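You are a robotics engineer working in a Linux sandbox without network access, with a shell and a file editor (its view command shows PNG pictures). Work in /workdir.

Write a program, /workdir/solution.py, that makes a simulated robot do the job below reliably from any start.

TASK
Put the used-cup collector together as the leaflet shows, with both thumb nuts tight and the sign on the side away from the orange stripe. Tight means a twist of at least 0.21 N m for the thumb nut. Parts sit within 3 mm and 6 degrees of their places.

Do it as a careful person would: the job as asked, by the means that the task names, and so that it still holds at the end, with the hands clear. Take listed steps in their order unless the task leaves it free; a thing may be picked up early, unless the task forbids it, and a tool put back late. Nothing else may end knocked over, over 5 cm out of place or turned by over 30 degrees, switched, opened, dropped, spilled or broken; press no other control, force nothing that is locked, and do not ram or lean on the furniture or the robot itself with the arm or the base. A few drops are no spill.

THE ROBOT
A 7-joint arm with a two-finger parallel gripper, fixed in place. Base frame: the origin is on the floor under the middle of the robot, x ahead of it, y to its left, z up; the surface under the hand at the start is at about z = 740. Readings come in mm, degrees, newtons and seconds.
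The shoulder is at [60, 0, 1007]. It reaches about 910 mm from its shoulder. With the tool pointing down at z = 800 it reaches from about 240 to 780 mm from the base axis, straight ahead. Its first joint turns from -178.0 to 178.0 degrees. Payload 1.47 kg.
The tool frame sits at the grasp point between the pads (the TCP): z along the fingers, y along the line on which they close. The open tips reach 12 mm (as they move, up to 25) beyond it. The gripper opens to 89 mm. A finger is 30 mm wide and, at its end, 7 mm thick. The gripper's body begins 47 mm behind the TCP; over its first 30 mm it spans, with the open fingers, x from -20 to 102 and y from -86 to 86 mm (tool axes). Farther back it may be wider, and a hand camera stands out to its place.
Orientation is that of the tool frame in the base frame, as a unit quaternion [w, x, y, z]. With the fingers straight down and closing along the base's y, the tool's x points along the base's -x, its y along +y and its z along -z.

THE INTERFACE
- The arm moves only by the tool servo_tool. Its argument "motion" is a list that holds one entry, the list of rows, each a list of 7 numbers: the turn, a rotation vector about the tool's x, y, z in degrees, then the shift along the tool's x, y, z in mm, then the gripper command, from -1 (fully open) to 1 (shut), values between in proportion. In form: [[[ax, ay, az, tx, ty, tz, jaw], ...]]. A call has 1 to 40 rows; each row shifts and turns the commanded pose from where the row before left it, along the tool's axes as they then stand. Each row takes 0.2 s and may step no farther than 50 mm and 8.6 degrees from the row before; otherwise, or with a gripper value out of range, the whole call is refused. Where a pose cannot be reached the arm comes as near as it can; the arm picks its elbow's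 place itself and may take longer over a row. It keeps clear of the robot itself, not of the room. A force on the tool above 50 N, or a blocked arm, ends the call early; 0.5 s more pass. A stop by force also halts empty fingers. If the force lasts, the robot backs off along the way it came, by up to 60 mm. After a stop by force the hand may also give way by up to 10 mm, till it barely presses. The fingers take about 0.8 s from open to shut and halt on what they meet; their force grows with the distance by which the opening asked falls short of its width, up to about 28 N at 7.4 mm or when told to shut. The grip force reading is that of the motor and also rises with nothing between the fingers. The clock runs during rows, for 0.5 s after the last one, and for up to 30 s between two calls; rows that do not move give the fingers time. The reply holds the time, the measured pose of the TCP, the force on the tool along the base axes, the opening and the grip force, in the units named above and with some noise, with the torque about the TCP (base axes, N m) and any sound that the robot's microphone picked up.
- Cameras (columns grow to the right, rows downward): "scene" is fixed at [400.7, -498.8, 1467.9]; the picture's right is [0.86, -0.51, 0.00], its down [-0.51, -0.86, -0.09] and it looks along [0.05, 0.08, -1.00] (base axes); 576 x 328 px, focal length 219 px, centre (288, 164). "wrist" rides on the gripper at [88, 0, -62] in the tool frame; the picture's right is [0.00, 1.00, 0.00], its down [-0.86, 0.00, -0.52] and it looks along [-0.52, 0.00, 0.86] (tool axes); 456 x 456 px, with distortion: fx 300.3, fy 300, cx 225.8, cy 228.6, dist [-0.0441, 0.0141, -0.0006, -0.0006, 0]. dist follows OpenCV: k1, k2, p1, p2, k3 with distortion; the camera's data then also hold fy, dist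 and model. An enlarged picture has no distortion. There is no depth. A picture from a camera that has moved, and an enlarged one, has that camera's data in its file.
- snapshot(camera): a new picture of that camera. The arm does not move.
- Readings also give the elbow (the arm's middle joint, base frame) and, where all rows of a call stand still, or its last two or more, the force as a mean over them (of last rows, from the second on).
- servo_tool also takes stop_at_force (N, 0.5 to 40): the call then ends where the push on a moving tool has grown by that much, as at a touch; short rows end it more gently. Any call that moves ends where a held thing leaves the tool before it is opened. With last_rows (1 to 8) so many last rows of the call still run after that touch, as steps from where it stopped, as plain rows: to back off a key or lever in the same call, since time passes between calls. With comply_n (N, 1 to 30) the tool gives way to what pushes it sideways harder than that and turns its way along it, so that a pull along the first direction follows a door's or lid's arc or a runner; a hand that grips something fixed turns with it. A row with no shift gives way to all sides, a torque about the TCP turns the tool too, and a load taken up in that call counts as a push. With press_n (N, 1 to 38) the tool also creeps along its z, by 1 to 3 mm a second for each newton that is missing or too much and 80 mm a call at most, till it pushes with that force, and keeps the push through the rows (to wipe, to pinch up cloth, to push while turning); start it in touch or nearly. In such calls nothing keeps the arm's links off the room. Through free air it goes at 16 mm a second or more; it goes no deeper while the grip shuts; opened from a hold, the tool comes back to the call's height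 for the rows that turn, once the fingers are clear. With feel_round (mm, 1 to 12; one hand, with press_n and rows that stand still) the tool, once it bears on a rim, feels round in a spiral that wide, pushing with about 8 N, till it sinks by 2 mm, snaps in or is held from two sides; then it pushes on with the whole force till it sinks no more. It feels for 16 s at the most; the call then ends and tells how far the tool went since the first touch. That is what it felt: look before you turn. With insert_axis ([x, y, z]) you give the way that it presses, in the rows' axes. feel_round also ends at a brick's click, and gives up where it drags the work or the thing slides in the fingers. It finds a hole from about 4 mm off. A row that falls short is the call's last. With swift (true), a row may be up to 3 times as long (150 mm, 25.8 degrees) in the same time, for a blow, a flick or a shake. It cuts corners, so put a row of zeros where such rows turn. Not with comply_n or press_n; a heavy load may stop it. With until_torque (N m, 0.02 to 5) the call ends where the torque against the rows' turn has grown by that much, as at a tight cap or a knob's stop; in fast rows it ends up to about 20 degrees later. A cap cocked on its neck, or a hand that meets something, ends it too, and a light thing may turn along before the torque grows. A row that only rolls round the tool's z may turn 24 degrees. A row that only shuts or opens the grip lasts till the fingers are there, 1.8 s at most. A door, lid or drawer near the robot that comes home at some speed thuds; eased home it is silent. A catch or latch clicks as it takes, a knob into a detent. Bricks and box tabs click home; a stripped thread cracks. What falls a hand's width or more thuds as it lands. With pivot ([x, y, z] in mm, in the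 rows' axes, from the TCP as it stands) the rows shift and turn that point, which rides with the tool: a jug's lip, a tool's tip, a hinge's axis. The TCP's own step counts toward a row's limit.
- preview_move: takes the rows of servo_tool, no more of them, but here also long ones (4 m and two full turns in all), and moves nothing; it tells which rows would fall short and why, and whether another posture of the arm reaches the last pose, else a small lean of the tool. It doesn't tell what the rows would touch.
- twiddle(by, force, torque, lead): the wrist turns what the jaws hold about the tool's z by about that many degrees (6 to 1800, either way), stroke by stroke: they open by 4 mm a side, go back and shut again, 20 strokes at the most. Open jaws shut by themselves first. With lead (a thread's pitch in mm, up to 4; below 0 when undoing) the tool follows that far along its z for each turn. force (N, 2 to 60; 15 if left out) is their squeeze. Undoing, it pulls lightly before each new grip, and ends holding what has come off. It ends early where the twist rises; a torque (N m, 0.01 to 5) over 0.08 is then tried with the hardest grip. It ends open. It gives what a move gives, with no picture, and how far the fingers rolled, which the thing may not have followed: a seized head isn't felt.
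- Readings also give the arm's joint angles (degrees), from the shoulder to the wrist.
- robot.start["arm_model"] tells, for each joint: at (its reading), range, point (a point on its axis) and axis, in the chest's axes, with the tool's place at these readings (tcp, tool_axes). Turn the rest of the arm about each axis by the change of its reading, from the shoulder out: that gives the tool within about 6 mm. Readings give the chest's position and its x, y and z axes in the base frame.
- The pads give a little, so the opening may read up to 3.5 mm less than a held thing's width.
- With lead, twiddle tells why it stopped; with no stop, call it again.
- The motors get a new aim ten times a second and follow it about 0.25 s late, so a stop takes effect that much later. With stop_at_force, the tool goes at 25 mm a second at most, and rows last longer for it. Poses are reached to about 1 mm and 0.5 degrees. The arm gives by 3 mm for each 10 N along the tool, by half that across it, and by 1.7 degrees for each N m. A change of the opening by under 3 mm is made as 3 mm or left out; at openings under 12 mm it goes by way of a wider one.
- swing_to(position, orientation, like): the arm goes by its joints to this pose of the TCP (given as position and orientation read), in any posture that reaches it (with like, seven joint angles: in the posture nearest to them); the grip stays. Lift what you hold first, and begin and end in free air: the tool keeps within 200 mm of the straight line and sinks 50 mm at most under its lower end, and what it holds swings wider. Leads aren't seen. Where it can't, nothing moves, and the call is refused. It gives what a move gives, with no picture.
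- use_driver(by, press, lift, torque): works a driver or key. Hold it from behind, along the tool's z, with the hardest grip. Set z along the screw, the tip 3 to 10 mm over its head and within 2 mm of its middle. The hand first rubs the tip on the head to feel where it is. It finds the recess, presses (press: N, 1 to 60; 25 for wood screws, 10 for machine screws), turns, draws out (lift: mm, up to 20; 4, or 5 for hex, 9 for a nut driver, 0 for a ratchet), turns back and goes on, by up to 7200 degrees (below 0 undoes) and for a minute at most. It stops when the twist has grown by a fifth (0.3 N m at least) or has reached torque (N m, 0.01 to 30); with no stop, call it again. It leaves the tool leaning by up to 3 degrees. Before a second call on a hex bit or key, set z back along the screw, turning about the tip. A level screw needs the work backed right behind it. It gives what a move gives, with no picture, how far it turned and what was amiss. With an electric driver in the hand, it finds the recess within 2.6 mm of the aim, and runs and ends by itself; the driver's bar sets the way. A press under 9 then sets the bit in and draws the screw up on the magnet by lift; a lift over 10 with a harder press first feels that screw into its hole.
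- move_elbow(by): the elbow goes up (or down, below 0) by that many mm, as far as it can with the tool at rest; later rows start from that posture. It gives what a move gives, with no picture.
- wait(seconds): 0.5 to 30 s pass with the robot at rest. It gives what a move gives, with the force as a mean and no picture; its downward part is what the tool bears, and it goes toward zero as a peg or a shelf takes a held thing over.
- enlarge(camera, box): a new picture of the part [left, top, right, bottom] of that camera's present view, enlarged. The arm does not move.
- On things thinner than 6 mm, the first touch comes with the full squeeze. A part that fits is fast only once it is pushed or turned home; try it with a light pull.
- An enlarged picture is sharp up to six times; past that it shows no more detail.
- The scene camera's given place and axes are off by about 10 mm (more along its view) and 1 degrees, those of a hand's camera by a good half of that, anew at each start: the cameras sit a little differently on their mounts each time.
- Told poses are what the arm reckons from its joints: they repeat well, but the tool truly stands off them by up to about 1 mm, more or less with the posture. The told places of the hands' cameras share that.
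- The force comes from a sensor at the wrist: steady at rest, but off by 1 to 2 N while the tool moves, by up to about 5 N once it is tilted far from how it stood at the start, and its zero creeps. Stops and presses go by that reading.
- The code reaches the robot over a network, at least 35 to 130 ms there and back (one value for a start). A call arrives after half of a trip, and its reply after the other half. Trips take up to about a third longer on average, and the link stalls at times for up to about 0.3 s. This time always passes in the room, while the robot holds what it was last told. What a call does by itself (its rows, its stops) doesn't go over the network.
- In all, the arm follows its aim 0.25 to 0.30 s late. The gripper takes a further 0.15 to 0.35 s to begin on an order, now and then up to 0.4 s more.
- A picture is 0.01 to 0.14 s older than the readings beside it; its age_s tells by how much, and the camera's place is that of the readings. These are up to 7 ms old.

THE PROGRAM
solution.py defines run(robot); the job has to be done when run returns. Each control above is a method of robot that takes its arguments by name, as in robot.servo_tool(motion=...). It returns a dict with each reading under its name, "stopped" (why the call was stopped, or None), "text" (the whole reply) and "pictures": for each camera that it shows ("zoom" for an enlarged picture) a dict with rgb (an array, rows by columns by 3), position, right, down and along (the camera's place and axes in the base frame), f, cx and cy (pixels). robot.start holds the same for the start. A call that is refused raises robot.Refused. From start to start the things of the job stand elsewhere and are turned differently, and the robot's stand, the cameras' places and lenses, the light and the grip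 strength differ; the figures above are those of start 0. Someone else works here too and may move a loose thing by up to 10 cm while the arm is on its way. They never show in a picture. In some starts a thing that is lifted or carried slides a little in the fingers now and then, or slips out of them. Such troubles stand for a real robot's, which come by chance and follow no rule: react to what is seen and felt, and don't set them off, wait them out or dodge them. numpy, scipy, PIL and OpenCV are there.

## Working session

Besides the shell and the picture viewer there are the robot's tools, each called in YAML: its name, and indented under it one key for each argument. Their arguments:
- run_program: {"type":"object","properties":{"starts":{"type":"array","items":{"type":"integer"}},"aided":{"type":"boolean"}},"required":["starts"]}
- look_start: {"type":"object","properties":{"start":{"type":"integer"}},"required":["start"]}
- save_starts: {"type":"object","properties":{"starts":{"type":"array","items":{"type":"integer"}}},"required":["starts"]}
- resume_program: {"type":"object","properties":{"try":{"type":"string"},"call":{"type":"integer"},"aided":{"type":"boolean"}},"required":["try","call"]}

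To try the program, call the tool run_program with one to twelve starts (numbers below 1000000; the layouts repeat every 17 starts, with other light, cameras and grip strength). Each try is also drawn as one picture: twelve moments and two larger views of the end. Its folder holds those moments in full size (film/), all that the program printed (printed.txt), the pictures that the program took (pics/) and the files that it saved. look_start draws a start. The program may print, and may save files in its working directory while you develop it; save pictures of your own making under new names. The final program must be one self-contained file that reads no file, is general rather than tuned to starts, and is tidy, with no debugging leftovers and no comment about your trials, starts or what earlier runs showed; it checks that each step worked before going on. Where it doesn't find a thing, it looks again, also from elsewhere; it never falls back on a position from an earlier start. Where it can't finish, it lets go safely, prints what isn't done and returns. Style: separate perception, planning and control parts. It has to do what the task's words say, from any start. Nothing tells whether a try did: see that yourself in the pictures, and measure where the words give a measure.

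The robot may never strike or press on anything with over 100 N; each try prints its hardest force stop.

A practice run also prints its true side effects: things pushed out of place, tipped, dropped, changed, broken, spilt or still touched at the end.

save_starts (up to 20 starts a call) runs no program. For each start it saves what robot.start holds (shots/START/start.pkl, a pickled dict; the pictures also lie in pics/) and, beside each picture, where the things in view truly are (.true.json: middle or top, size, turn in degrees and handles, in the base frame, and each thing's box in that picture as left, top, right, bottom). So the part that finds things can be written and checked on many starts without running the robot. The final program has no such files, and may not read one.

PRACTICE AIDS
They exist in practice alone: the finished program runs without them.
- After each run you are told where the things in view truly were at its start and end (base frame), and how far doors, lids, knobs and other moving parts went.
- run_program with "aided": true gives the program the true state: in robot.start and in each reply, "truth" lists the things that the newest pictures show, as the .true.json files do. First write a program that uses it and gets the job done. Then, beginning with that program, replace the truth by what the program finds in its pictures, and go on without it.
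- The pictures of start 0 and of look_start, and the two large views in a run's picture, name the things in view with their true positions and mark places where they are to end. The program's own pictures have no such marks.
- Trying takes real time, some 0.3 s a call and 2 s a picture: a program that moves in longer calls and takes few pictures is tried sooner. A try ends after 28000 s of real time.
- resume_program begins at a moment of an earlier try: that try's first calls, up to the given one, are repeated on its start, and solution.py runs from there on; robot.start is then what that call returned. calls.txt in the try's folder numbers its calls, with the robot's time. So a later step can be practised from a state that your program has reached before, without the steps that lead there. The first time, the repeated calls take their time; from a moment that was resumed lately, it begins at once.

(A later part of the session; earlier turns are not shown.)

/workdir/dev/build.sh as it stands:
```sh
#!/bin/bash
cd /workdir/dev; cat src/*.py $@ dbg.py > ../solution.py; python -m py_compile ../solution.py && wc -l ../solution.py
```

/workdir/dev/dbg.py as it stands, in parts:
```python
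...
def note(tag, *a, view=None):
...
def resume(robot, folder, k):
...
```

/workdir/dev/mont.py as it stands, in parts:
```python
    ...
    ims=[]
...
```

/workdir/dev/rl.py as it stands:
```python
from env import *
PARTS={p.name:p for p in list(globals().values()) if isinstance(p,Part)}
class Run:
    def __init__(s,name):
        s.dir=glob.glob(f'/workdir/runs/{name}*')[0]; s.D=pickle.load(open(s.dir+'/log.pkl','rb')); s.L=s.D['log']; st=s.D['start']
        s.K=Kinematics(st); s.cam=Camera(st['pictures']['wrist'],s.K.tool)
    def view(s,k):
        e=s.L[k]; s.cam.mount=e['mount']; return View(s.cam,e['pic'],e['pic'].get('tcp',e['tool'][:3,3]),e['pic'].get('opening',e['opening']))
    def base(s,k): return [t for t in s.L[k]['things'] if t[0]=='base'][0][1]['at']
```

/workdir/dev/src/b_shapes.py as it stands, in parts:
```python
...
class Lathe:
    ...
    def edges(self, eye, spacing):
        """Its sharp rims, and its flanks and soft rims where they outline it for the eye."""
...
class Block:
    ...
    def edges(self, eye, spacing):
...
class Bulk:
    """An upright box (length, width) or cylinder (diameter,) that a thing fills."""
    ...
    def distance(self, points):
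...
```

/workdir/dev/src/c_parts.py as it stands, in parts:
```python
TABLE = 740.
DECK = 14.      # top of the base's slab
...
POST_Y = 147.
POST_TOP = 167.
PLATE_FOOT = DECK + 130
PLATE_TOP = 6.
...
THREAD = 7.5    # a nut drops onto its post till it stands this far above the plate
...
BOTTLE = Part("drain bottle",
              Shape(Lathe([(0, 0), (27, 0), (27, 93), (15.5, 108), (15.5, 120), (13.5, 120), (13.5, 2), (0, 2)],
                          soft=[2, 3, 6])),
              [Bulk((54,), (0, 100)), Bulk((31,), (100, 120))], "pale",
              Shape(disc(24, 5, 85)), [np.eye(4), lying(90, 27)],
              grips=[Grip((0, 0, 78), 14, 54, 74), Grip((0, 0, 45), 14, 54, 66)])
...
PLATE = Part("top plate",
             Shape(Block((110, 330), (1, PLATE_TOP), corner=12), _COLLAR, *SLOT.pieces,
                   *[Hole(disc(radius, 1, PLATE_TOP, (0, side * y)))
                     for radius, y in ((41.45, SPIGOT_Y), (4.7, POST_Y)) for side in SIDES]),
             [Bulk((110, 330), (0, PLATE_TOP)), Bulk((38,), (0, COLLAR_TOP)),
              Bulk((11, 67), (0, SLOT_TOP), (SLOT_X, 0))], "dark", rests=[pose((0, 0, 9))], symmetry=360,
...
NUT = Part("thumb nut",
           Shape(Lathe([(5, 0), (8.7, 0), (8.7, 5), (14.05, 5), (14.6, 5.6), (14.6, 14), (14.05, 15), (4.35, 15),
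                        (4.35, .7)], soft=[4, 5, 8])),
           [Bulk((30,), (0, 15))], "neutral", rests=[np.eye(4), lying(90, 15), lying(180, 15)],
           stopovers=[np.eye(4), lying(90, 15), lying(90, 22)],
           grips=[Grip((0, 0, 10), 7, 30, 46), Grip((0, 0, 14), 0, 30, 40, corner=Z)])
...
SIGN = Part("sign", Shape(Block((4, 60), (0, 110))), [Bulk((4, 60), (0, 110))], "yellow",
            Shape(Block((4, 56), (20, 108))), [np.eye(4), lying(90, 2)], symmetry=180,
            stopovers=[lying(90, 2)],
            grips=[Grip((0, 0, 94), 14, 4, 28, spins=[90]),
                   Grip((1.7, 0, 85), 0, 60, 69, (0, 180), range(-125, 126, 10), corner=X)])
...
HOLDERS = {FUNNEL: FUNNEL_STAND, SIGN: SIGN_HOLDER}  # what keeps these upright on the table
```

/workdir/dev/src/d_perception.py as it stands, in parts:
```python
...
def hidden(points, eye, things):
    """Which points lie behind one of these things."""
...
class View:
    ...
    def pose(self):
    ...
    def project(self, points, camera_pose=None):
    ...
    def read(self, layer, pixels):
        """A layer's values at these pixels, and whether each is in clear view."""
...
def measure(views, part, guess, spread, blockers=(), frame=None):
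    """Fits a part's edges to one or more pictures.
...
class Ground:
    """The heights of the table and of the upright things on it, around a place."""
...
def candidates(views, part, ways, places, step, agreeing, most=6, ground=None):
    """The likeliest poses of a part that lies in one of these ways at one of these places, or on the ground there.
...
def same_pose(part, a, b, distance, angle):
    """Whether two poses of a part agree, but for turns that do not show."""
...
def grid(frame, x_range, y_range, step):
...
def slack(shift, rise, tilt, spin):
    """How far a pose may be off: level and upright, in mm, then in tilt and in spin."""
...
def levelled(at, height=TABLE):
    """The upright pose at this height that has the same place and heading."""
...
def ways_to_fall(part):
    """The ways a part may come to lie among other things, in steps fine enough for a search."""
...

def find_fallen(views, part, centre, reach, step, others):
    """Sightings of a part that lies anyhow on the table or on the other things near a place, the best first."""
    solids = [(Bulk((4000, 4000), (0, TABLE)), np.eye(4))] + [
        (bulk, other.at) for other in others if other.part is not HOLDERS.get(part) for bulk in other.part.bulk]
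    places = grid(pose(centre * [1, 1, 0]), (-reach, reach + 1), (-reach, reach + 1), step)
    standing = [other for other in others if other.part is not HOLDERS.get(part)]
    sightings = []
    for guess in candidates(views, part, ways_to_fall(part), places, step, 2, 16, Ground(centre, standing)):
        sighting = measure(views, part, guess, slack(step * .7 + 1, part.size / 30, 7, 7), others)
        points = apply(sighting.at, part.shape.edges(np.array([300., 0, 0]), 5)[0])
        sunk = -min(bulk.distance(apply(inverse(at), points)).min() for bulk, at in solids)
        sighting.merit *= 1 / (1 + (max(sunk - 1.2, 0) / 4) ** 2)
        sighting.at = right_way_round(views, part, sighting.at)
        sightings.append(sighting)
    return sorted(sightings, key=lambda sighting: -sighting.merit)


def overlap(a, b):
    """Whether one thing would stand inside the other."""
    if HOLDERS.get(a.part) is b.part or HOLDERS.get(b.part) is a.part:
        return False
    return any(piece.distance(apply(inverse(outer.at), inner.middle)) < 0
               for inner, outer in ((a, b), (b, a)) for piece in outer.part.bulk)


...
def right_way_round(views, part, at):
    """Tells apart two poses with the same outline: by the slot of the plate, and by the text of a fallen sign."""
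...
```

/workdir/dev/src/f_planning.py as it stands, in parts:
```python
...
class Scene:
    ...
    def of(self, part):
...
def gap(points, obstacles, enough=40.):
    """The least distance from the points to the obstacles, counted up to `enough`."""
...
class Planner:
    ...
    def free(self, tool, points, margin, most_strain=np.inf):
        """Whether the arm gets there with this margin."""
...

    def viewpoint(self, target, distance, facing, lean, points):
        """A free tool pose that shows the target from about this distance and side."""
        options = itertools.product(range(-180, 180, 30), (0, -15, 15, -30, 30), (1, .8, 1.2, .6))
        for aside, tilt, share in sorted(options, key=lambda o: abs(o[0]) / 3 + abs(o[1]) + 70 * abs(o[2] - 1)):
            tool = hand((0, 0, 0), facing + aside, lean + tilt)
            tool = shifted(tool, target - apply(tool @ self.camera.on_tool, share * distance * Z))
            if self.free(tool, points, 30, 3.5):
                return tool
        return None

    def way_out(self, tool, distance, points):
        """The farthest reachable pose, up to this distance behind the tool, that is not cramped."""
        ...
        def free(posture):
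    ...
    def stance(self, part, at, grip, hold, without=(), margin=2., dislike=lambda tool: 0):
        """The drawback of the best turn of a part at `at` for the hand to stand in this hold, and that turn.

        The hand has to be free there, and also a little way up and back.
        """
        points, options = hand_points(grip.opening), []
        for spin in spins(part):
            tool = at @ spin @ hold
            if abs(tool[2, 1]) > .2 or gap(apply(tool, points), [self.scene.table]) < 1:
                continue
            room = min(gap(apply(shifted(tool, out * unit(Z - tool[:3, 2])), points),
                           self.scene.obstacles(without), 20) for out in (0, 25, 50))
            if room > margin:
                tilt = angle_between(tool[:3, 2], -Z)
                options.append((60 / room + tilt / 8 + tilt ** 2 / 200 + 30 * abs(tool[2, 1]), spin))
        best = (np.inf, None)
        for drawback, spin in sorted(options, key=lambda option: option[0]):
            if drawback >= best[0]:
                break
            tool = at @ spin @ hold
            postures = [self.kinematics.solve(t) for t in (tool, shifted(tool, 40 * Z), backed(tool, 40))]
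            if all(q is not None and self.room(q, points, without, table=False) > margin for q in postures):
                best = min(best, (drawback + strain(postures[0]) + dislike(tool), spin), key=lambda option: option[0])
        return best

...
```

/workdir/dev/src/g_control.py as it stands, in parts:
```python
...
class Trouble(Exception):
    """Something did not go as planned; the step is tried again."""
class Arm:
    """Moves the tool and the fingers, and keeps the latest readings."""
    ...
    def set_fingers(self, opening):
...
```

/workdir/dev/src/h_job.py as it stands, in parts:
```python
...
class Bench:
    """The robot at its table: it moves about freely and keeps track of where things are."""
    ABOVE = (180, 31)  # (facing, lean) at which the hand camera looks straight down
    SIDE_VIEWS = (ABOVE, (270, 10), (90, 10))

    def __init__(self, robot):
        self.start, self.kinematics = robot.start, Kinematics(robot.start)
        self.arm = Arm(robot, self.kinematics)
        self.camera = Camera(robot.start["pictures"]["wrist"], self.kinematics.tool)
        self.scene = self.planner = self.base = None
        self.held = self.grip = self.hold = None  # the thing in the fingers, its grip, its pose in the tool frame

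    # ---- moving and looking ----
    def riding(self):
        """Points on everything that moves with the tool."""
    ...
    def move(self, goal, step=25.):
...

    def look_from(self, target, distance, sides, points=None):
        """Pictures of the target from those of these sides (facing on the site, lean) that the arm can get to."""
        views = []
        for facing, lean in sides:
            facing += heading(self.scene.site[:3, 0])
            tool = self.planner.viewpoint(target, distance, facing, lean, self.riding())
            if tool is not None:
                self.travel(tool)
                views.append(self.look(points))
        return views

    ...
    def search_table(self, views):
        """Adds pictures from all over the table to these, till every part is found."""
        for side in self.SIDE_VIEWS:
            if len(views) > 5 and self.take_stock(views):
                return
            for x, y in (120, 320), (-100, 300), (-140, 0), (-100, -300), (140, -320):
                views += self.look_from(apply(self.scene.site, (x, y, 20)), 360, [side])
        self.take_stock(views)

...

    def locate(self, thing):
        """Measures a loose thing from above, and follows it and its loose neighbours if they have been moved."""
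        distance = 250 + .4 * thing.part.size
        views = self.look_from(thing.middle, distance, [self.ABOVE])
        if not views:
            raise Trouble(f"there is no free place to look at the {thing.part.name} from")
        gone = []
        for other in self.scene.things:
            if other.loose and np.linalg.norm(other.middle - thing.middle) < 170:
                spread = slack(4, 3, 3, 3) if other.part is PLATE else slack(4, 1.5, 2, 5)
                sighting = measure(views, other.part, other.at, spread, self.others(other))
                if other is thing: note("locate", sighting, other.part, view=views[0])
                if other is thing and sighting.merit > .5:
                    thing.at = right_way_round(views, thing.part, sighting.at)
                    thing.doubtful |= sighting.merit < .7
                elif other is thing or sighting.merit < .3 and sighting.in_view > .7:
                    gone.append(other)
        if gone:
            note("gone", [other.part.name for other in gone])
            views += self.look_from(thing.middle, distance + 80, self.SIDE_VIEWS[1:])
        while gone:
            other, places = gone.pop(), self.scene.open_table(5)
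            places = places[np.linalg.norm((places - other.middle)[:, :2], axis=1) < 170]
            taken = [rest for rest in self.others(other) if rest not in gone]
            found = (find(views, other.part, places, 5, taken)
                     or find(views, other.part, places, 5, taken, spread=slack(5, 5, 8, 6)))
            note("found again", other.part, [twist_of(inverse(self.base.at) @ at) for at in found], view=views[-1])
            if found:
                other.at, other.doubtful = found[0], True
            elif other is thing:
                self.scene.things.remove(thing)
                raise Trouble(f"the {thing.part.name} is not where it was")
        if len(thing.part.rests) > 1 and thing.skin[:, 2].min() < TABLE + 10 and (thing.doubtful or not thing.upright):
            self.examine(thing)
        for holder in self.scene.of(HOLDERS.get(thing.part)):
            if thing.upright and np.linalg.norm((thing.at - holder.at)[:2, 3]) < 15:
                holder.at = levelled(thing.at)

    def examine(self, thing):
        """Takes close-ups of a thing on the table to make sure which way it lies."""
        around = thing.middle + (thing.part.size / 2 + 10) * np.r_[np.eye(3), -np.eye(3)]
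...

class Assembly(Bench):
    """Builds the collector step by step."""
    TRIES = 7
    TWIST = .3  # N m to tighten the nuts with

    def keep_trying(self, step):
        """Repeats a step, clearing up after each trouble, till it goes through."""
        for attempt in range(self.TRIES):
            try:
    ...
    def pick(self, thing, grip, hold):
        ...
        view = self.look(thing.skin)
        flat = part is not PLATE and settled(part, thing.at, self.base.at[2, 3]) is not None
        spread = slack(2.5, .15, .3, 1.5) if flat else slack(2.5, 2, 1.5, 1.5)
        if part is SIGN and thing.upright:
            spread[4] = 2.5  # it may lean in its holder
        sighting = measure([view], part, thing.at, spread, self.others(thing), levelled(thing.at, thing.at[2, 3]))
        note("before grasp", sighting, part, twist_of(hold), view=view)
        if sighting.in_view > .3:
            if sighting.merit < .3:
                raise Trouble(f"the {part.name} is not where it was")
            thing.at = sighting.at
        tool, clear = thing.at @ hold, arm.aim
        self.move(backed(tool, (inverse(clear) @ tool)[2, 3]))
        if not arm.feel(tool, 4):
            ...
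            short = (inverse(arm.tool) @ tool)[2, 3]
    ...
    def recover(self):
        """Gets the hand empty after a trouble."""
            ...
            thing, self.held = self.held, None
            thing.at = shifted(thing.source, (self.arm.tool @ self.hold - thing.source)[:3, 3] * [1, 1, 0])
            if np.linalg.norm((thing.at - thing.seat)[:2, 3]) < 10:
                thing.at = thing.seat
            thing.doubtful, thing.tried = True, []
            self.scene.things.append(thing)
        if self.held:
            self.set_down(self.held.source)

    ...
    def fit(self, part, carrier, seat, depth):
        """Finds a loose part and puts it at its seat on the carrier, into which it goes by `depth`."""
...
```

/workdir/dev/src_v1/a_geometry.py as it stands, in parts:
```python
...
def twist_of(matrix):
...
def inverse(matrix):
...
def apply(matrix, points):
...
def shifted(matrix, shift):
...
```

```bash
cd /workdir/dev; python - <<'EOF'
import re
p='src/h_job.py'; s=open(p).read()
a=s.index('    def locate(self, thing):'); b=s.index('class Assembly(Bench):')
new='''    def locate(self, thing):
        """Measures a loose thing from above, and searches for it and its neighbours if they are not as they were."""
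        near = [other for other in self.scene.things if other.loose and other is not thing
                and np.linalg.norm(other.middle - thing.middle) < 170]
        for view in [] if thing.doubtful else self.look_from(thing.middle, 250 + .4 * thing.part.size, [self.ABOVE]):
            for other in [thing] + near:
                spread = slack(4, 3, 3, 3) if other.part is PLATE else slack(4, 1.5, 2, 5)
                sighting = measure([view], other.part, other.at, spread, self.others(other))
                if other is thing: note("locate", sighting, other.part, view=view)
                if other is not thing:
                    other.doubtful = sighting.merit < .3 and sighting.in_view > .7
                elif sighting.merit > .62 and (thing.upright or thing.part is SIGN):
                    thing.at = right_way_round([view], thing.part, sighting.at)
                else:
                    thing.doubtful = True
        if thing.doubtful:
            places = sorted(grid(self.scene.site, (-130, 131), (-360, 361), 240),
                            key=lambda place: np.linalg.norm(place - thing.middle))
            if not any(self.search(thing, place) for place in [thing.middle] + places):
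                raise Trouble(f"the {thing.part.name} is nowhere to be seen")
        for other in near:
            if other.doubtful:
                self.search(other, other.middle)

    def search(self, thing, place):
        """Looks for a thing that has been moved or has fallen, around this place; True if it is found."""
        centre, others = np.r_[place[:2], TABLE + 70], [other for other in self.others(thing) if not other.doubtful]
        region = centre + list(itertools.product((-170, 170), (-170, 170), (-70, 60)))
        views = self.look_from(centre, 400, self.ALL_SIDES, region)
        guesses = find_fallen(views, thing, centre, 150, 6, others)
        for view in views: note("search", *[x for g in guesses[:2] for x in (g, thing.part)], view=view)
        best = None
        for guess in guesses[:4]:
            if guess.merit > (.85 * best.merit if best else .25):
                middle = apply(guess.at, thing.part.middle)
                around = middle + (thing.part.size / 2 + 15) * np.r_[np.eye(3), -np.eye(3)]
                views = self.look_from(middle, 200 + .5 * thing.part.size, self.LOW_SIDES, around, others)
                for sighting in find_fallen(views, thing, middle, 12, 3, others, [guess.at])[:1]:
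                    for view in views: note("examined", sighting, thing.part, view=view)
                    if sighting.merit > (best.merit if best else .45):
                        best = sighting
        if best:
            for holder in self.scene.of(HOLDERS.get(thing.part)):
                if best.at[2, 2] > .97 and abs(best.at[2, 3] - holder.at[2, 3]) < 8:
                    holder.at = levelled(best.at)
            thing.at, thing.doubtful = best.at, False
        return best is not None


'''
s=s[:a]+new+s[b:]
s=s.replace('''    SIDE_VIEWS = (ABOVE, (270, 10), (90, 10))
''','''    ALL_SIDES = (ABOVE, (270, 10), (90, 10), (0, 5))
    LOW_SIDES = (ABOVE, (270, -5), (90, -5))
''')
s=s.replace("for side in self.SIDE_VIEWS:","for side in self.ALL_SIDES[:3]:")
s=s.replace('''    def look_from(self, target, distance, sides, points=None):
        """Pictures of the target from those of these sides (facing on the site, lean) that the arm can get to."""''','''    def look_from(self, target, distance, sides, points=None, blockers=()):
        """Pictures of the target from about these sides (facing on the site, lean), as far as the arm gets there."""''')
s=s.replace("self.planner.viewpoint(target, distance, facing, lean, self.riding())","self.planner.viewpoint(target, distance, facing, lean, self.riding(), blockers)")
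s=s.replace('''            thing.at = shifted(thing.source, (self.arm.tool @ self.hold - thing.source)[:3, 3] * [1, 1, 0])
            if np.linalg.norm((thing.at - thing.seat)[:2, 3]) < 10:
                thing.at = thing.seat
            thing.doubtful, thing.tried = True, []
            self.scene.things.append(thing)
''','''            thing.at = shifted(thing.source, (self.arm.tool @ self.hold - thing.source)[:3, 3] * [1, 1, 0])
            thing.doubtful, thing.tried = True, []
            self.scene.things.append(thing)
            self.move(self.planner.way_out(self.arm.aim, 70, self.riding()), 10)
            self.arm.set_fingers(Arm.WIDEST)
''')
s=s.replace('''            if sighting.merit < .3:
                raise Trouble(f"the {part.name} is not where it was")''','''            if sighting.merit < .3:
                thing.doubtful = True
                raise Trouble(f"the {part.name} is not where it was")''')
open(p,'w').write(s)

p='src/f_planning.py'; s=open(p).read()
s=s.replace('''    def viewpoint(self, target, distance, facing, lean, points):
        """A free tool pose that shows the target from about this distance and side."""''','''    def viewpoint(self, target, distance, facing, lean, points, blockers):
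        """A free tool pose that shows the target from about this distance and side, past the things `blockers`."""''')
s=s.replace('''            if self.free(tool, points, 30, 3.5):
                return tool''','''            eye = (tool @ self.camera.on_tool)[:3, 3]
            if not hidden(target[None], eye, blockers)[0] and self.free(tool, points, 30, 3.5):
                return tool''')
s=s.replace("if abs(tool[2, 1]) > .2 or gap(","if abs(tool[2, 1]) > (.75 if part.symmetry else .2) or gap(")
open(p,'w').write(s)

p='src/d_perception.py'; s=open(p).read()
a=s.index('def find_fallen('); b=s.index('def overlap(')
s=s[:a]+'''def find_fallen(views, thing, centre, reach, step, others, hints=()):
    """Sightings of a thing that lies anyhow near a place, the best first; `hints` are poses to try as well.

    It may lie on the table, on the other things, or in its seat.
    """
    part, others = thing.part, [other for other in others if other.part is not HOLDERS.get(thing.part)]
    solids = [(Bulk((4000, 4000), (0, TABLE)), np.eye(4))] + [(bulk, o.at) for o in others for bulk in o.part.bulk]
    places = grid(pose(centre * [1, 1, 0]), (-reach, reach + 1), (-reach, reach + 1), step)
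    guesses = candidates(views, part, ways_to_fall(part), places, step, 2, 16, Ground(centre, others)) + list(hints)
    if thing.seat is not None and np.linalg.norm((thing.seat[:3, 3] - centre)[:2]) < reach + 20:
        guesses += [thing.seat, shifted(thing.seat, 8 * Z)]
    sightings = []
    for guess in guesses if len(views) > 1 else ():
        sighting = measure(views, part, guess, slack(step * .7 + 1, part.size / 30 + 1, 7, 7), others)
        if thing.seat is None or np.linalg.norm((sighting.at - thing.seat)[:3, 3]) > 12:
            points = apply(sighting.at, part.shape.edges(np.array([300., 0, 0]), 5)[0])
            sunk = -min(bulk.distance(apply(inverse(at), points)).min() for bulk, at in solids)
            sighting.merit /= 1 + (max(sunk - 1.2, 0) / 4) ** 2
        sighting.at = right_way_round(views, part, sighting.at)
        sightings.append(sighting)
    distinct = []
    for sighting in sorted(sightings, key=lambda other: -other.merit):
        if not any(same_pose(part, sighting.at, other.at, 10, 180) for other in distinct):
            distinct.append(sighting)
    return distinct


'''+s[b:]
open(p,'w').write(s)
EOF
cat > x.py <<'EOF'


def experiment(robot):
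    n = int(open('/workdir/dev/which.txt').read())
    job = resume(robot, *{124: ('028_start124', 8), 126: ('028_start126', 55)}[n])
    job.TRIES = 3
    print([(t.part.name, t.loose, t.doubtful) for t in job.scene.things], job.held)
    job.recover()
    if n == 124:
        job.fit(BOTTLE, job.base, pose((0, 0, DECK)), 8)
    else:
        height = PLATE_FOOT + PLATE_TOP + THREAD
        print([t.at[:3, 3] for t in job.scene.of(NUT)], job.held and job.held.seat)
        job.fit(NUT, job.base, pose((0, POST_Y, height)), POST_TOP - height)
EOF
grep -n "^[5-9]/\|^1[0-2]/" ../runs/028_start124/notes.txt | cut -c1-200;  grep -n "^5[0-7]/" ../runs/028_start126/notes.txt | cut -c1-200
```

```text
6:5/70 grip: 54.00 [ 0.1  0.4 -0.1]
7:6/74 in hand: drain bottle m0.90 e0.90 v0.63 at[-117.8 -241.3   40.8] tilt0.2 [-0.14 -0.2   0.7  -0.01 -0.16  0.  ] 54.00 [-0.1 -0.1 -0.6]
8:7/76 TROUBLE: the arm was stopped on its way (the held thing left the tool; the commanded pose is now the measured one)
9:8/79 dropped: drain bottle [  0.41   1.5  165.42]
10:9/84 locate: drain bottle m0.61 e0.61 v1.00 at[-0.6  1.1 14.1] tilt4.8
11:10/89 before grasp: drain bottle m0.28 e0.28 v0.91 at[ 0.   0.7 17.4] tilt2.8 [   0.      0.     86.07  127.28 -127.28   -0.  ]
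12:11/89 TROUBLE: the drain bottle is not where it was
13:12/95 locate: drain bottle m0.54 e0.54 v1.00 at[-0.3  1.3 13.9] tilt5.2
51:50/187 found again: sign [array([ -92.26, -334.49,   -1.58,   -0.13,   -0.05,   -0.07])]
52:51/192 before grasp: thumb nut m0.58 e0.58 v1.00 at[-137.6 -335.3   -0.4] tilt0.6 [  0.     0.    27.77   0.   180.     0.  ]
53:52/195 grip: 29.40 [ 0.3  0.3 -0.2]
54:53/199 in hand: thumb nut m0.72 e0.72 v0.62 at[-135.7 -334.4   37.8] tilt0.8 [ 2.17  0.2  -1.49  0.27 -1.33 -0.  ] 29.40 [ 0.3  0.4 -0.3]
55:54/200 TROUBLE: the arm was stopped on its way (stopped in row 3: the held thing left the tool; the commanded pose is now the measured one)
56:55/203 dropped: thumb nut [-137.75 -334.61  137.22]
57:56/208 locate: thumb nut m0.02 e0.04 v1.00 at[-134.7 -335.8   -0.4] tilt0.6
58:57/208 gone: ['thumb nut']
```

```bash
cd /workdir/dev; cat > x.py <<'EOF'


def experiment(robot):
    n = 124 if robot.start['time_s'] < 250 else 126
    job = resume(robot, *{124: ('028_start124', 8), 126: ('028_start126', 55)}[n])
    job.TRIES = 3
    job.recover()
    if n == 124:
        job.fit(BOTTLE, job.base, pose((0, 0, DECK)), 8)
    else:
        height = PLATE_FOOT + PLATE_TOP + THREAD
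        job.fit(NUT, job.base, pose((0, POST_Y, height)), POST_TOP - height)
EOF
./build.sh x.py; sed -n '77,80p' ../runs/028_start124/calls.txt | cut -c1-150; sed -n '201,204p' ../runs/028_start126/calls.txt | cut -c1-150
```

```text
1816 ../solution.py
77 148.0 s wait
78 149.1 s wait
79 149.1 s enlarge
80 150.7 s servo_tool
201 312.2 s wait
202 313.2 s wait
203 313.3 s enlarge
204 315.0 s servo_tool
```

resume_program:
  try: "028_start124"
  call: 79

```text
start 124: the program ran to its end; ended at 392 s after 91 calls; force stops 0; side effects: none; picture: runs/029_start124/film.png
truly, at the start (base frame, mm): drain bottle middle [342.0, -292.0, 800.0], turned -12.0 degrees; top plate middle [308.0, -77.0, 761.0], turned -92.0 degrees; cup tube middle [289.0, 207.0, 805.0], turned 135.0 degrees; cup tube middle [474.0, 307.0, 805.0], turned 51.0 degrees; drain funnel middle [444.0, -433.0, 760.0], turned -49.0 degrees; strainer middle [624.0, -316.0, 752.0], turned -77.0 degrees; cup sign middle [366.0, -385.0, 795.0], turned -90.0 degrees; thumb nut middle [305.0, -408.0, 747.0], turned 80.0 degrees; thumb nut middle [232.0, -326.0, 747.0], turned 43.0 degrees; green tea pack middle [310.0, -560.0, 749.0], turned -86.0 degrees; brown tea-break box left inner wall middle [193.0, -686.0, 741.0], turned to 0.0 degrees (shut 90.0, open 0.0)
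truly, at the end (base frame, mm): drain bottle middle [434.0, 39.0, 792.0], turned 14.0 degrees; top plate middle [308.0, -77.0, 761.0], turned -92.0 degrees; cup tube middle [289.0, 207.0, 805.0], turned 135.0 degrees; cup tube middle [474.0, 307.0, 805.0], turned 51.0 degrees; drain funnel middle [444.0, -433.0, 760.0], turned -49.0 degrees; strainer middle [624.0, -316.0, 752.0], turned -77.0 degrees; cup sign middle [366.0, -385.0, 795.0], turned -90.0 degrees; thumb nut middle [305.0, -408.0, 747.0], turned 80.0 degrees; thumb nut middle [232.0, -326.0, 747.0], turned 43.0 degrees; cup collector leaflet middle [644.0, -50.0, 973.0], turned -90.0 degrees; cup collector base middle [460.0, -50.0, 824.0], turned -90.0 degrees
truly, parts that move: brown tea-break box left inner wall turns from 90 (shut) to 0 (open) degrees: 0 at the start, 0 to 0 on the way, 0 at the end
Trying again: there is no way to take the drain bottle.
Trying again: there is no way to take the drain bottle.
Traceback (most recent call last):
  File "solution.py", line 1583, in attempt
    self.take(thing)
    ~~~~~~~~~^^^^^^^
  File "solution.py", line 1615, in take
    raise Trouble(f"there is no way to take the {thing.part.name}")
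<run_path>.Trouble: there is no way to take the drain bottle
real 271 s, cpu 170 s
```

resume_program:
  try: "028_start126"
  call: 203

```text
start 126: the program ran to its end; ended at 701 s after 200 calls; force stops 0; side effects: none; picture: runs/030_start126/film.png
truly, at the start (base frame, mm): drain bottle middle [453.0, -208.0, 800.0], turned -87.0 degrees; top plate middle [295.0, 50.0, 761.0], turned -90.0 degrees; cup tube middle [275.0, 349.0, 805.0], turned 141.0 degrees; cup tube middle [419.0, 308.0, 805.0], turned 11.0 degrees; drain funnel middle [510.0, -299.0, 775.0], turned 178.0 degrees; strainer middle [314.0, -206.0, 752.0], turned -28.0 degrees; cup sign middle [366.0, -285.0, 795.0], turned -90.0 degrees; thumb nut middle [237.0, -155.0, 747.0], turned 105.0 degrees; thumb nut middle [321.0, -286.0, 747.0], turned 69.0 degrees; cup collector leaflet middle [645.0, 48.0, 973.0], turned -91.0 degrees; cup collector base middle [460.0, 50.0, 824.0], turned -90.0 degrees
truly, at the end (base frame, mm): drain bottle middle [460.0, 50.0, 814.0], turned -132.0 degrees; top plate middle [459.0, 51.0, 895.0], turned -90.0 degrees; cup tube middle [460.0, 132.0, 819.0], turned 141.0 degrees; cup tube middle [460.0, -31.0, 819.0], turned -169.0 degrees; drain funnel middle [510.0, -299.0, 775.0], turned 178.0 degrees; strainer middle [314.0, -206.0, 752.0], turned -28.0 degrees; cup sign middle [367.0, -285.0, 795.0], turned -90.0 degrees; thumb nut middle [460.0, -97.0, 905.0], turned -120.0 degrees; thumb nut middle [460.0, 197.0, 905.0], turned -165.0 degrees; cup collector base middle [460.0, 50.0, 824.0], turned -90.0 degrees; cup collector leaflet middle [645.0, 48.0, 973.0], turned -91.0 degrees
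truly, parts that move: brown tea-break box left inner wall turns from 90 (shut) to 0 (open) degrees: 0 at the start, 0 to 0 on the way, 0 at the end; brown tea-break box left wall top turns from 90 (shut) to 0 (open) degrees: 0 at the start, 0 to 0 on the way, 0 at the end; brown tea-break box left lid wing turns from 90 (shut) to 0 (open) degrees: 0 at the start, 0 to 0 on the way, 0 at the end
real 333 s, cpu 121 s
```

```bash
cd /workdir/runs; cut -c1-200 029_start124/notes.txt | head -24; echo; grep -v "search\|examined" 030_start126/notes.txt | cut -c1-200; grep "search\|examined" 030_start126/notes.txt | awk 'NR%7==1 || NR%7==5' | cut -c1-200; cd 029_start124; python /workdir/dev/mont.py /workdir/dev/m1.png 4 x n00[1-7].png
```

```text
0/82 dropped: drain bottle [  0.41   1.5  165.52]
1/100 search: drain bottle drain bottle m0.78 e0.78 v1.00 at[-12.3  30.8  51.2] tilt89.7 m0.43 e0.43 v0.94 at[ 23.7 162.5  54.1] tilt92.3
2/100 search: drain bottle drain bottle m0.78 e0.78 v1.00 at[-12.3  30.8  51.2] tilt89.7 m0.43 e0.43 v0.94 at[ 23.7 162.5  54.1] tilt92.3
3/100 search: drain bottle drain bottle m0.78 e0.78 v1.00 at[-12.3  30.8  51.2] tilt89.7 m0.43 e0.43 v0.94 at[ 23.7 162.5  54.1] tilt92.3
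4/100 search: drain bottle drain bottle m0.78 e0.78 v1.00 at[-12.3  30.8  51.2] tilt89.7 m0.43 e0.43 v0.94 at[ 23.7 162.5  54.1] tilt92.3
5/112 examined: drain bottle m0.83 e0.83 v1.00 at[-12.9  30.4  52.1] tilt89.8
6/112 examined: drain bottle m0.83 e0.83 v1.00 at[-12.9  30.4  52.1] tilt89.8
7/112 examined: drain bottle m0.83 e0.83 v1.00 at[-12.9  30.4  52.1] tilt89.8
8/112 TROUBLE: there is no way to take the drain bottle
9/129 search: drain bottle drain bottle m0.77 e0.77 v1.00 at[-12.1  30.7  51.2] tilt89.9 m0.46 e0.46 v1.00 at[-34.5 123.5  54. ] tilt91.6
10/129 search: drain bottle drain bottle m0.77 e0.77 v1.00 at[-12.1  30.7  51.2] tilt89.9 m0.46 e0.46 v1.00 at[-34.5 123.5  54. ] tilt91.6
11/129 search: drain bottle drain bottle m0.77 e0.77 v1.00 at[-12.1  30.7  51.2] tilt89.9 m0.46 e0.46 v1.00 at[-34.5 123.5  54. ] tilt91.6
12/129 search: drain bottle drain bottle m0.77 e0.77 v1.00 at[-12.1  30.7  51.2] tilt89.9 m0.46 e0.46 v1.00 at[-34.5 123.5  54. ] tilt91.6
13/141 examined: drain bottle m0.83 e0.83 v1.00 at[-12.8  30.4  52.1] tilt89.8
14/141 examined: drain bottle m0.83 e0.83 v1.00 at[-12.8  30.4  52.1] tilt89.8
15/141 examined: drain bottle m0.83 e0.83 v1.00 at[-12.8  30.4  52.1] tilt89.8
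16/141 TROUBLE: there is no way to take the drain bottle
17/158 search: drain bottle drain bottle m0.78 e0.78 v1.00 at[-12.2  30.7  51.3] tilt89.9 m0.54 e0.54 v1.00 at[-22.3  37.1  89.4] tilt116.3
18/158 search: drain bottle drain bottle m0.78 e0.78 v1.00 at[-12.2  30.7  51.3] tilt89.9 m0.54 e0.54 v1.00 at[-22.3  37.1  89.4] tilt116.3
19/158 search: drain bottle drain bottle m0.78 e0.78 v1.00 at[-12.2  30.7  51.3] tilt89.9 m0.54 e0.54 v1.00 at[-22.3  37.1  89.4] tilt116.3
20/158 search: drain bottle drain bottle m0.78 e0.78 v1.00 at[-12.2  30.7  51.3] tilt89.9 m0.54 e0.54 v1.00 at[-22.3  37.1  89.4] tilt116.3
21/170 examined: drain bottle m0.82 e0.82 v1.00 at[-13.2  30.5  52. ] tilt89.6
22/170 examined: drain bottle m0.82 e0.82 v1.00 at[-13.2  30.5  52. ] tilt89.6
23/170 examined: drain bottle m0.82 e0.82 v1.00 at[-13.2  30.5  52. ] tilt89.6

0/206 dropped: thumb nut [-137.85 -334.61  137.22]
15/267 stopover: thumb nut [-170.8  -368.92   20.54    0.41   90.     -0.43]
16/272 before grasp: thumb nut m0.49 e0.49 v1.00 at[-183.2 -350.1   14.9] tilt179.3 [   9.87    9.87  -11.38   69.18   28.65 -119.82]
17/275 grip: 30.10 [-2.9 -0.5 -4. ]
18/279 in hand: thumb nut m0.54 e0.54 v0.89 at[-183.4 -350.5   54. ] tilt179.0 [-0.24  0.21 -1.51 -0.23  0.04  0.01] 30.10 [-3.4 -0.4 -4.3]
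19/284 in hand: thumb nut m0.52 e0.52 v0.89 at[-170.5 -368.9   45.7] tilt89.9 [-0.04 -0.05 -0.02  0.   -0.04  0.32] 30.10 [-1.6  0.5 -1.5]
20/287 lowered: [  3.05   0.19   0.44  -0.18  -0.02 134.91] None [-1.6  0.5 -1.4] [-0.11 -0.32 -0.05]
41/385 before grasp: thumb nut m0.49 e0.49 v1.00 at[-172.7 -366.3   14.7] tilt89.8 [-17.77   0.    10.     0.    90.     0.  ]
42/388 grip: 28.80 [ 0.   0.3 -0.3]
43/392 in hand: thumb nut m0.58 e0.58 v0.75 at[-172.7 -365.9   54.5] tilt89.7 [ 0.14 -0.01 -0.28 -0.   -0.25  0.32] 28.80 [ 0.1  0.5 -0.4]
44/397 in hand: thumb nut m0.35 e0.42 v0.25 at[ -0.1 146.6 181.1] tilt0.2 [-0.02 -0.02 -4.13 -0.05  0.09 -0.  ] 28.80 [-4.8 -0.1 -3.2]
45/397 carrier: base m0.00 e0.00 v0.00 at[0. 0. 0.] tilt0.0 [0. 0. 0. 0. 0. 0.]
46/399 lowered: [ -0.32  -0.36  -0.47  -0.41  -0.15 -30.31] stopped in row 5: the force on the tool  [-4.4 -0.2 -2. ] [-0.33 -0.37  0.3 ]
47/403 fitted: thumb nut m0.67 e0.79 v0.26 at[  1.5 146.  158.1] tilt1.7 [ 1.51 -1.01  0.63 -1.69  0.35 -0.  ]
48/403 done: thumb nut
1/224 search: thumb nut m0.78 e0.78 v1.00 at[-183.4 -353.8    0.9] tilt22.2
5/238 examined: thumb nut m0.66 e0.66 v1.00 at[-182.6 -348.9   15.7] tilt179.2
8/255 search: sign sign m0.82 e0.82 v1.00 at[ -88.  -334.1   -0.1] tilt0.8 m0.45 e0.45 v1.00 at[ -87.7 -365.    30.7] tilt91.2
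12/267 examined: sign m0.81 e0.81 v1.00 at[ -94.7 -334.2   -0.5] tilt2.8
21/306 search: thumb nut thumb nut m0.59 e0.59 v1.00 at[-150.8 -480.5    1.5] tilt2.3 m0.54 e0.54 v1.00 at[-164.2 -366.3    4.7] tilt18.0
25/320 examined: thumb nut m0.34 e0.34 v1.00 at[-139.6 -487.9   12.1] tilt91.7
28/334 examined: thumb nut m0.20 e0.20 v1.00 at[-159.9 -362.6   11.2] tilt89.2
32/351 search: thumb nut thumb nut m0.56 e0.56 v1.00 at[-151.5 -481.1    0.6] tilt4.3 m0.53 e0.53 v1.00 at[-165.8 -365.8    4.6] tilt22.7
35/365 examined: thumb nut m0.34 e0.34 v1.00 at[-139.6 -487.8   12. ] tilt91.7
39/379 examined: thumb nut m0.64 e0.64 v1.00 at[-173.5 -365.9   13.6] tilt89.0
```

View /workdir/dev/m1.png

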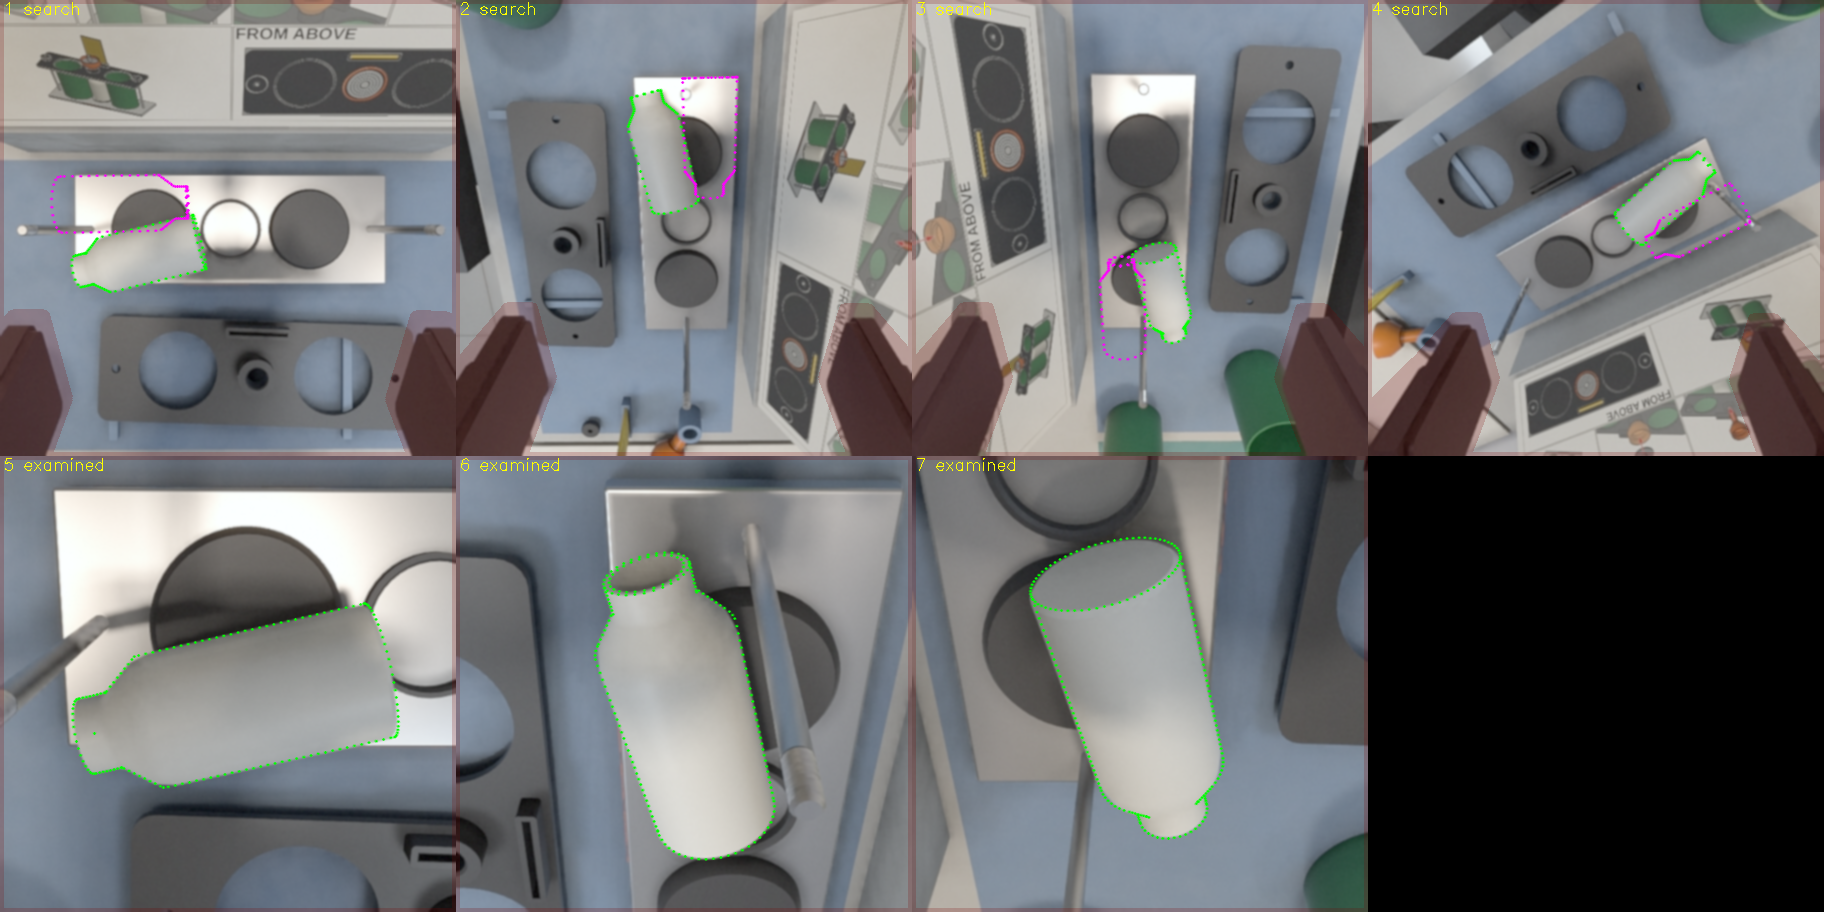

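```bash
cd /workdir/dev; cat t7.py | head -50; cat env.py | head -20; python - <<'EOF'
from rl import *
R=Run('029_start124'); S=R.D['site']; print(S)
for t in R.L[8]['things']: print(t[0], twist_of(inverse(S)@t[1]['at']).round())
EOF
```

```text
from lay import *
def scene_of(n):
    T=truth(n); b=[t for t in T if t['name']=='cup collector base']
    B=pose([*b[0]['centre'][:2],740],turn(Z,b[0]['yaw']+90)) if b else pose([510,-100,740])
    s=pickle.load(open(f'/workdir/shots/{n}/start.pkl','rb')); K=Kinematics(s); cam=Camera(s['pictures']['wrist'],K.tool)
    S=Scene(B,K.shoulder,s['pictures']['scene']['position']); S.things=[Thing(BASE,B),Thing(SIGN_HOLDER,B@pose((-95,-335,0)))]
    for t in T:
        if t['name'] in NAMES:
            p=NAMES[t['name']]; at=pose([*t['centre'][:2],t['foot_top_z'][0] if p is not PLATE else 750],turn(Z,t['yaw']+90))
            if t['tilt']>60:
                at=pose([*t['centre'][:2],740],turn(Z,{0:heading(B[:3,0])-60,5:-125,12:100}[n]))@p.rests[1]; at=shifted(at,(np.array(t['centre'])-apply(at,p.middle))*[1,1,0]); S.things.append(Thing(FUNNEL_STAND,B@pose((0,-333,0))))
            elif p is FUNNEL: S.things.append(Thing(FUNNEL_STAND,at))
            S.things.append(Thing(p,at))
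    return S,K,cam
def jobs_of(S):
    B=S.site; PL=B@pose((0,0,PLATE_FOOT)); FU=PL@pose((0,0,COLLAR_TOP-SPOUT))
    return [(S.of(BOTTLE)[0],B@pose((0,0,DECK)))]+[(t,B@pose((0,s*82,DECK))) for t,s in zip(S.of(TUBE),SIDES)]+[(S.of(PLATE)[0],PL)]+[(t,PL@pose((0,s*147,13.5))) for t,s in zip(S.of(NUT),SIDES)]+[(S.of(FUNNEL)[0],FU),(S.of(STRAINER)[0],FU@pose((0,0,LEDGE))),(S.of(SIGN)[0],PL@pose((45,0,6)))]
if __name__=='__main__':
  for n in map(int,sys.argv[1:]):
    S,K,cam=scene_of(n); P=Planner(K,S,cam); B=S.site
    out=[]
    for th,seat in jobs_of(S):
        t0=time.time(); g=P.grasp(th,seat); p=th.part
        if g is None: out.append(p.name[-6:]+' NONE'); th.at=seat; th.loose=False; continue
        g,h=g
        tool=th.at@h; d,spin=P.stance(p,seat,g,h,[th]); t2=seat@spin@h; t1_=time.time()
        pts=np.vstack([hand_points(g.width),apply(inverse(h),p.skin)])
        S.things.remove(th); q=K.solve(shifted(tool,40*Z)); r=P.route(shifted(tool,40*Z),q,shifted(t2,40*Z),pts); S.things.append(th); th.at=seat; th.loose=False
        f=lambda T:'%d'%(angle_between(T[:3,2],-Z))
        out.append('%s%s %s>%s r%s(%.0f,%.0f)'%(p.name[-4:],"'"*p.grips.index(g),f(tool),f(t2),'NONE' if r is None else '%d@%d'%(len(r[1]),r[0][2,3]-740),t1_-t0,time.time()-t1_))
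    print(n,'|'.join(out),flush=True)
import pickle,glob,time,json,sys
for f in sorted(glob.glob('/workdir/dev/src/*.py')): exec(compile(open(f).read(),f,'exec'))
from mont import mont
np.set_printoptions(suppress=True,precision=2,linewidth=200)
def overlay(view,items,sc=1):
    im=(255*(np.clip(view.rgb[...,::-1],0,255)/255.)**.7).astype(np.uint8).copy(); im[view.free==0]=im[view.free==0]//2+np.array([0,0,60],np.uint8)
    for k,(part,at) in enumerate(items):
        P,n=view.outline(part.shape,at)
        for p in view.project(apply(at,P)): cv2.circle(im,tuple(np.round(p*16).astype(int).tolist()),12,[(0,255,0),(255,0,255),(0,255,255)][k%3],-1,cv2.LINE_AA,4)
    return cv2.resize(im,None,fx=sc,fy=sc,interpolation=cv2.INTER_AREA)
[[  1.     0.01   0.   458.57]
 [ -0.01   1.     0.   -46.48]
 [  0.     0.     1.   740.  ]
 [  0.     0.     0.     1.  ]]
base [ 2. -3.  0.  0. -0.  0.]
top plate [-150.  -31.    9.    0.    0.   -2.]
cup tube [-171.  254.   -1.    0.    0.    0.]
cup tube [ 15. 354.  -0.  -0.  -0.   0.]
drain funnel [   6. -358.   11.   76.   41. -104.]
sign [ -96. -339.   -0.    6.   -0.  179.]
strainer [ 167. -268.    0.    0.   -0.    0.]
thumb nut [-224. -280.    0.    0.   -0.    0.]
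thumb nut [-151. -361.   -0.    0.   -0.    0.]
funnel's stand [   7. -341.   -0.   -0.   -0.    0.]
sign's holder [ -96. -339.    0.    0.    0.  179.]
drain bottle [-11.  27.  52. -79.  62.  79.]
```

View /workdir/start0/pics/000_scene.png

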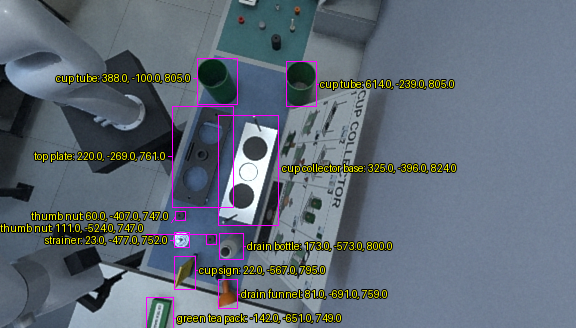

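```bash
cd /workdir/dev; cat > t17.py <<'EOF'
from rl import *
# top-down ortho of logged views at height h in base frame
def ortho(v,b,h,xr,yr,s=1.):
    xs=np.arange(xr[1],xr[0],-1/s); ys=np.arange(yr[1],yr[0],-1/s)
    P=np.dstack([*np.meshgrid(xs,ys,indexing='ij'),np.full((len(xs),len(ys)),h)])
    px=v.project(apply(b,P)).astype(np.float32)
    im=cv2.remap(v.rgb,px,None,cv2.INTER_LINEAR); im=(255*(np.clip(im[...,::-1],0,255)/255)**.6).astype(np.uint8).copy()
    for x in range(-300,300,50): cv2.line(im,(0,int((xr[1]-x)*s)),(12,int((xr[1]-x)*s)),(0,255,255)); cv2.putText(im,str(x),(14,int((xr[1]-x)*s)+4),0,.35,(0,255,255))
    for y in range(-500,500,50): cv2.line(im,(int((yr[1]-y)*s),0),(int((yr[1]-y)*s),im.shape[0]),(0,90,90)); cv2.putText(im,str(y),(int((yr[1]-y)*s)-10,12),0,.35,(0,255,255))
    return im
if __name__=='__main__':
    ims=[]
    for r in ['027_start102','027_start103','027_start104','027_start105','027_start106','027_start109']:
        R=Run(r); k=[i for i,e in enumerate(R.L) if e['tag']=='locate' and e['items'][0][0]=='top plate'][0]
        ims.append(ortho(R.view(k),R.base(k),9,(-300,-40),(-230,230),1.25))
    cv2.imwrite('m1.png',np.vstack([np.hstack(ims[:3]),np.hstack(ims[3:])]))
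EOF
python t17.py
```

```text
(no output)
```

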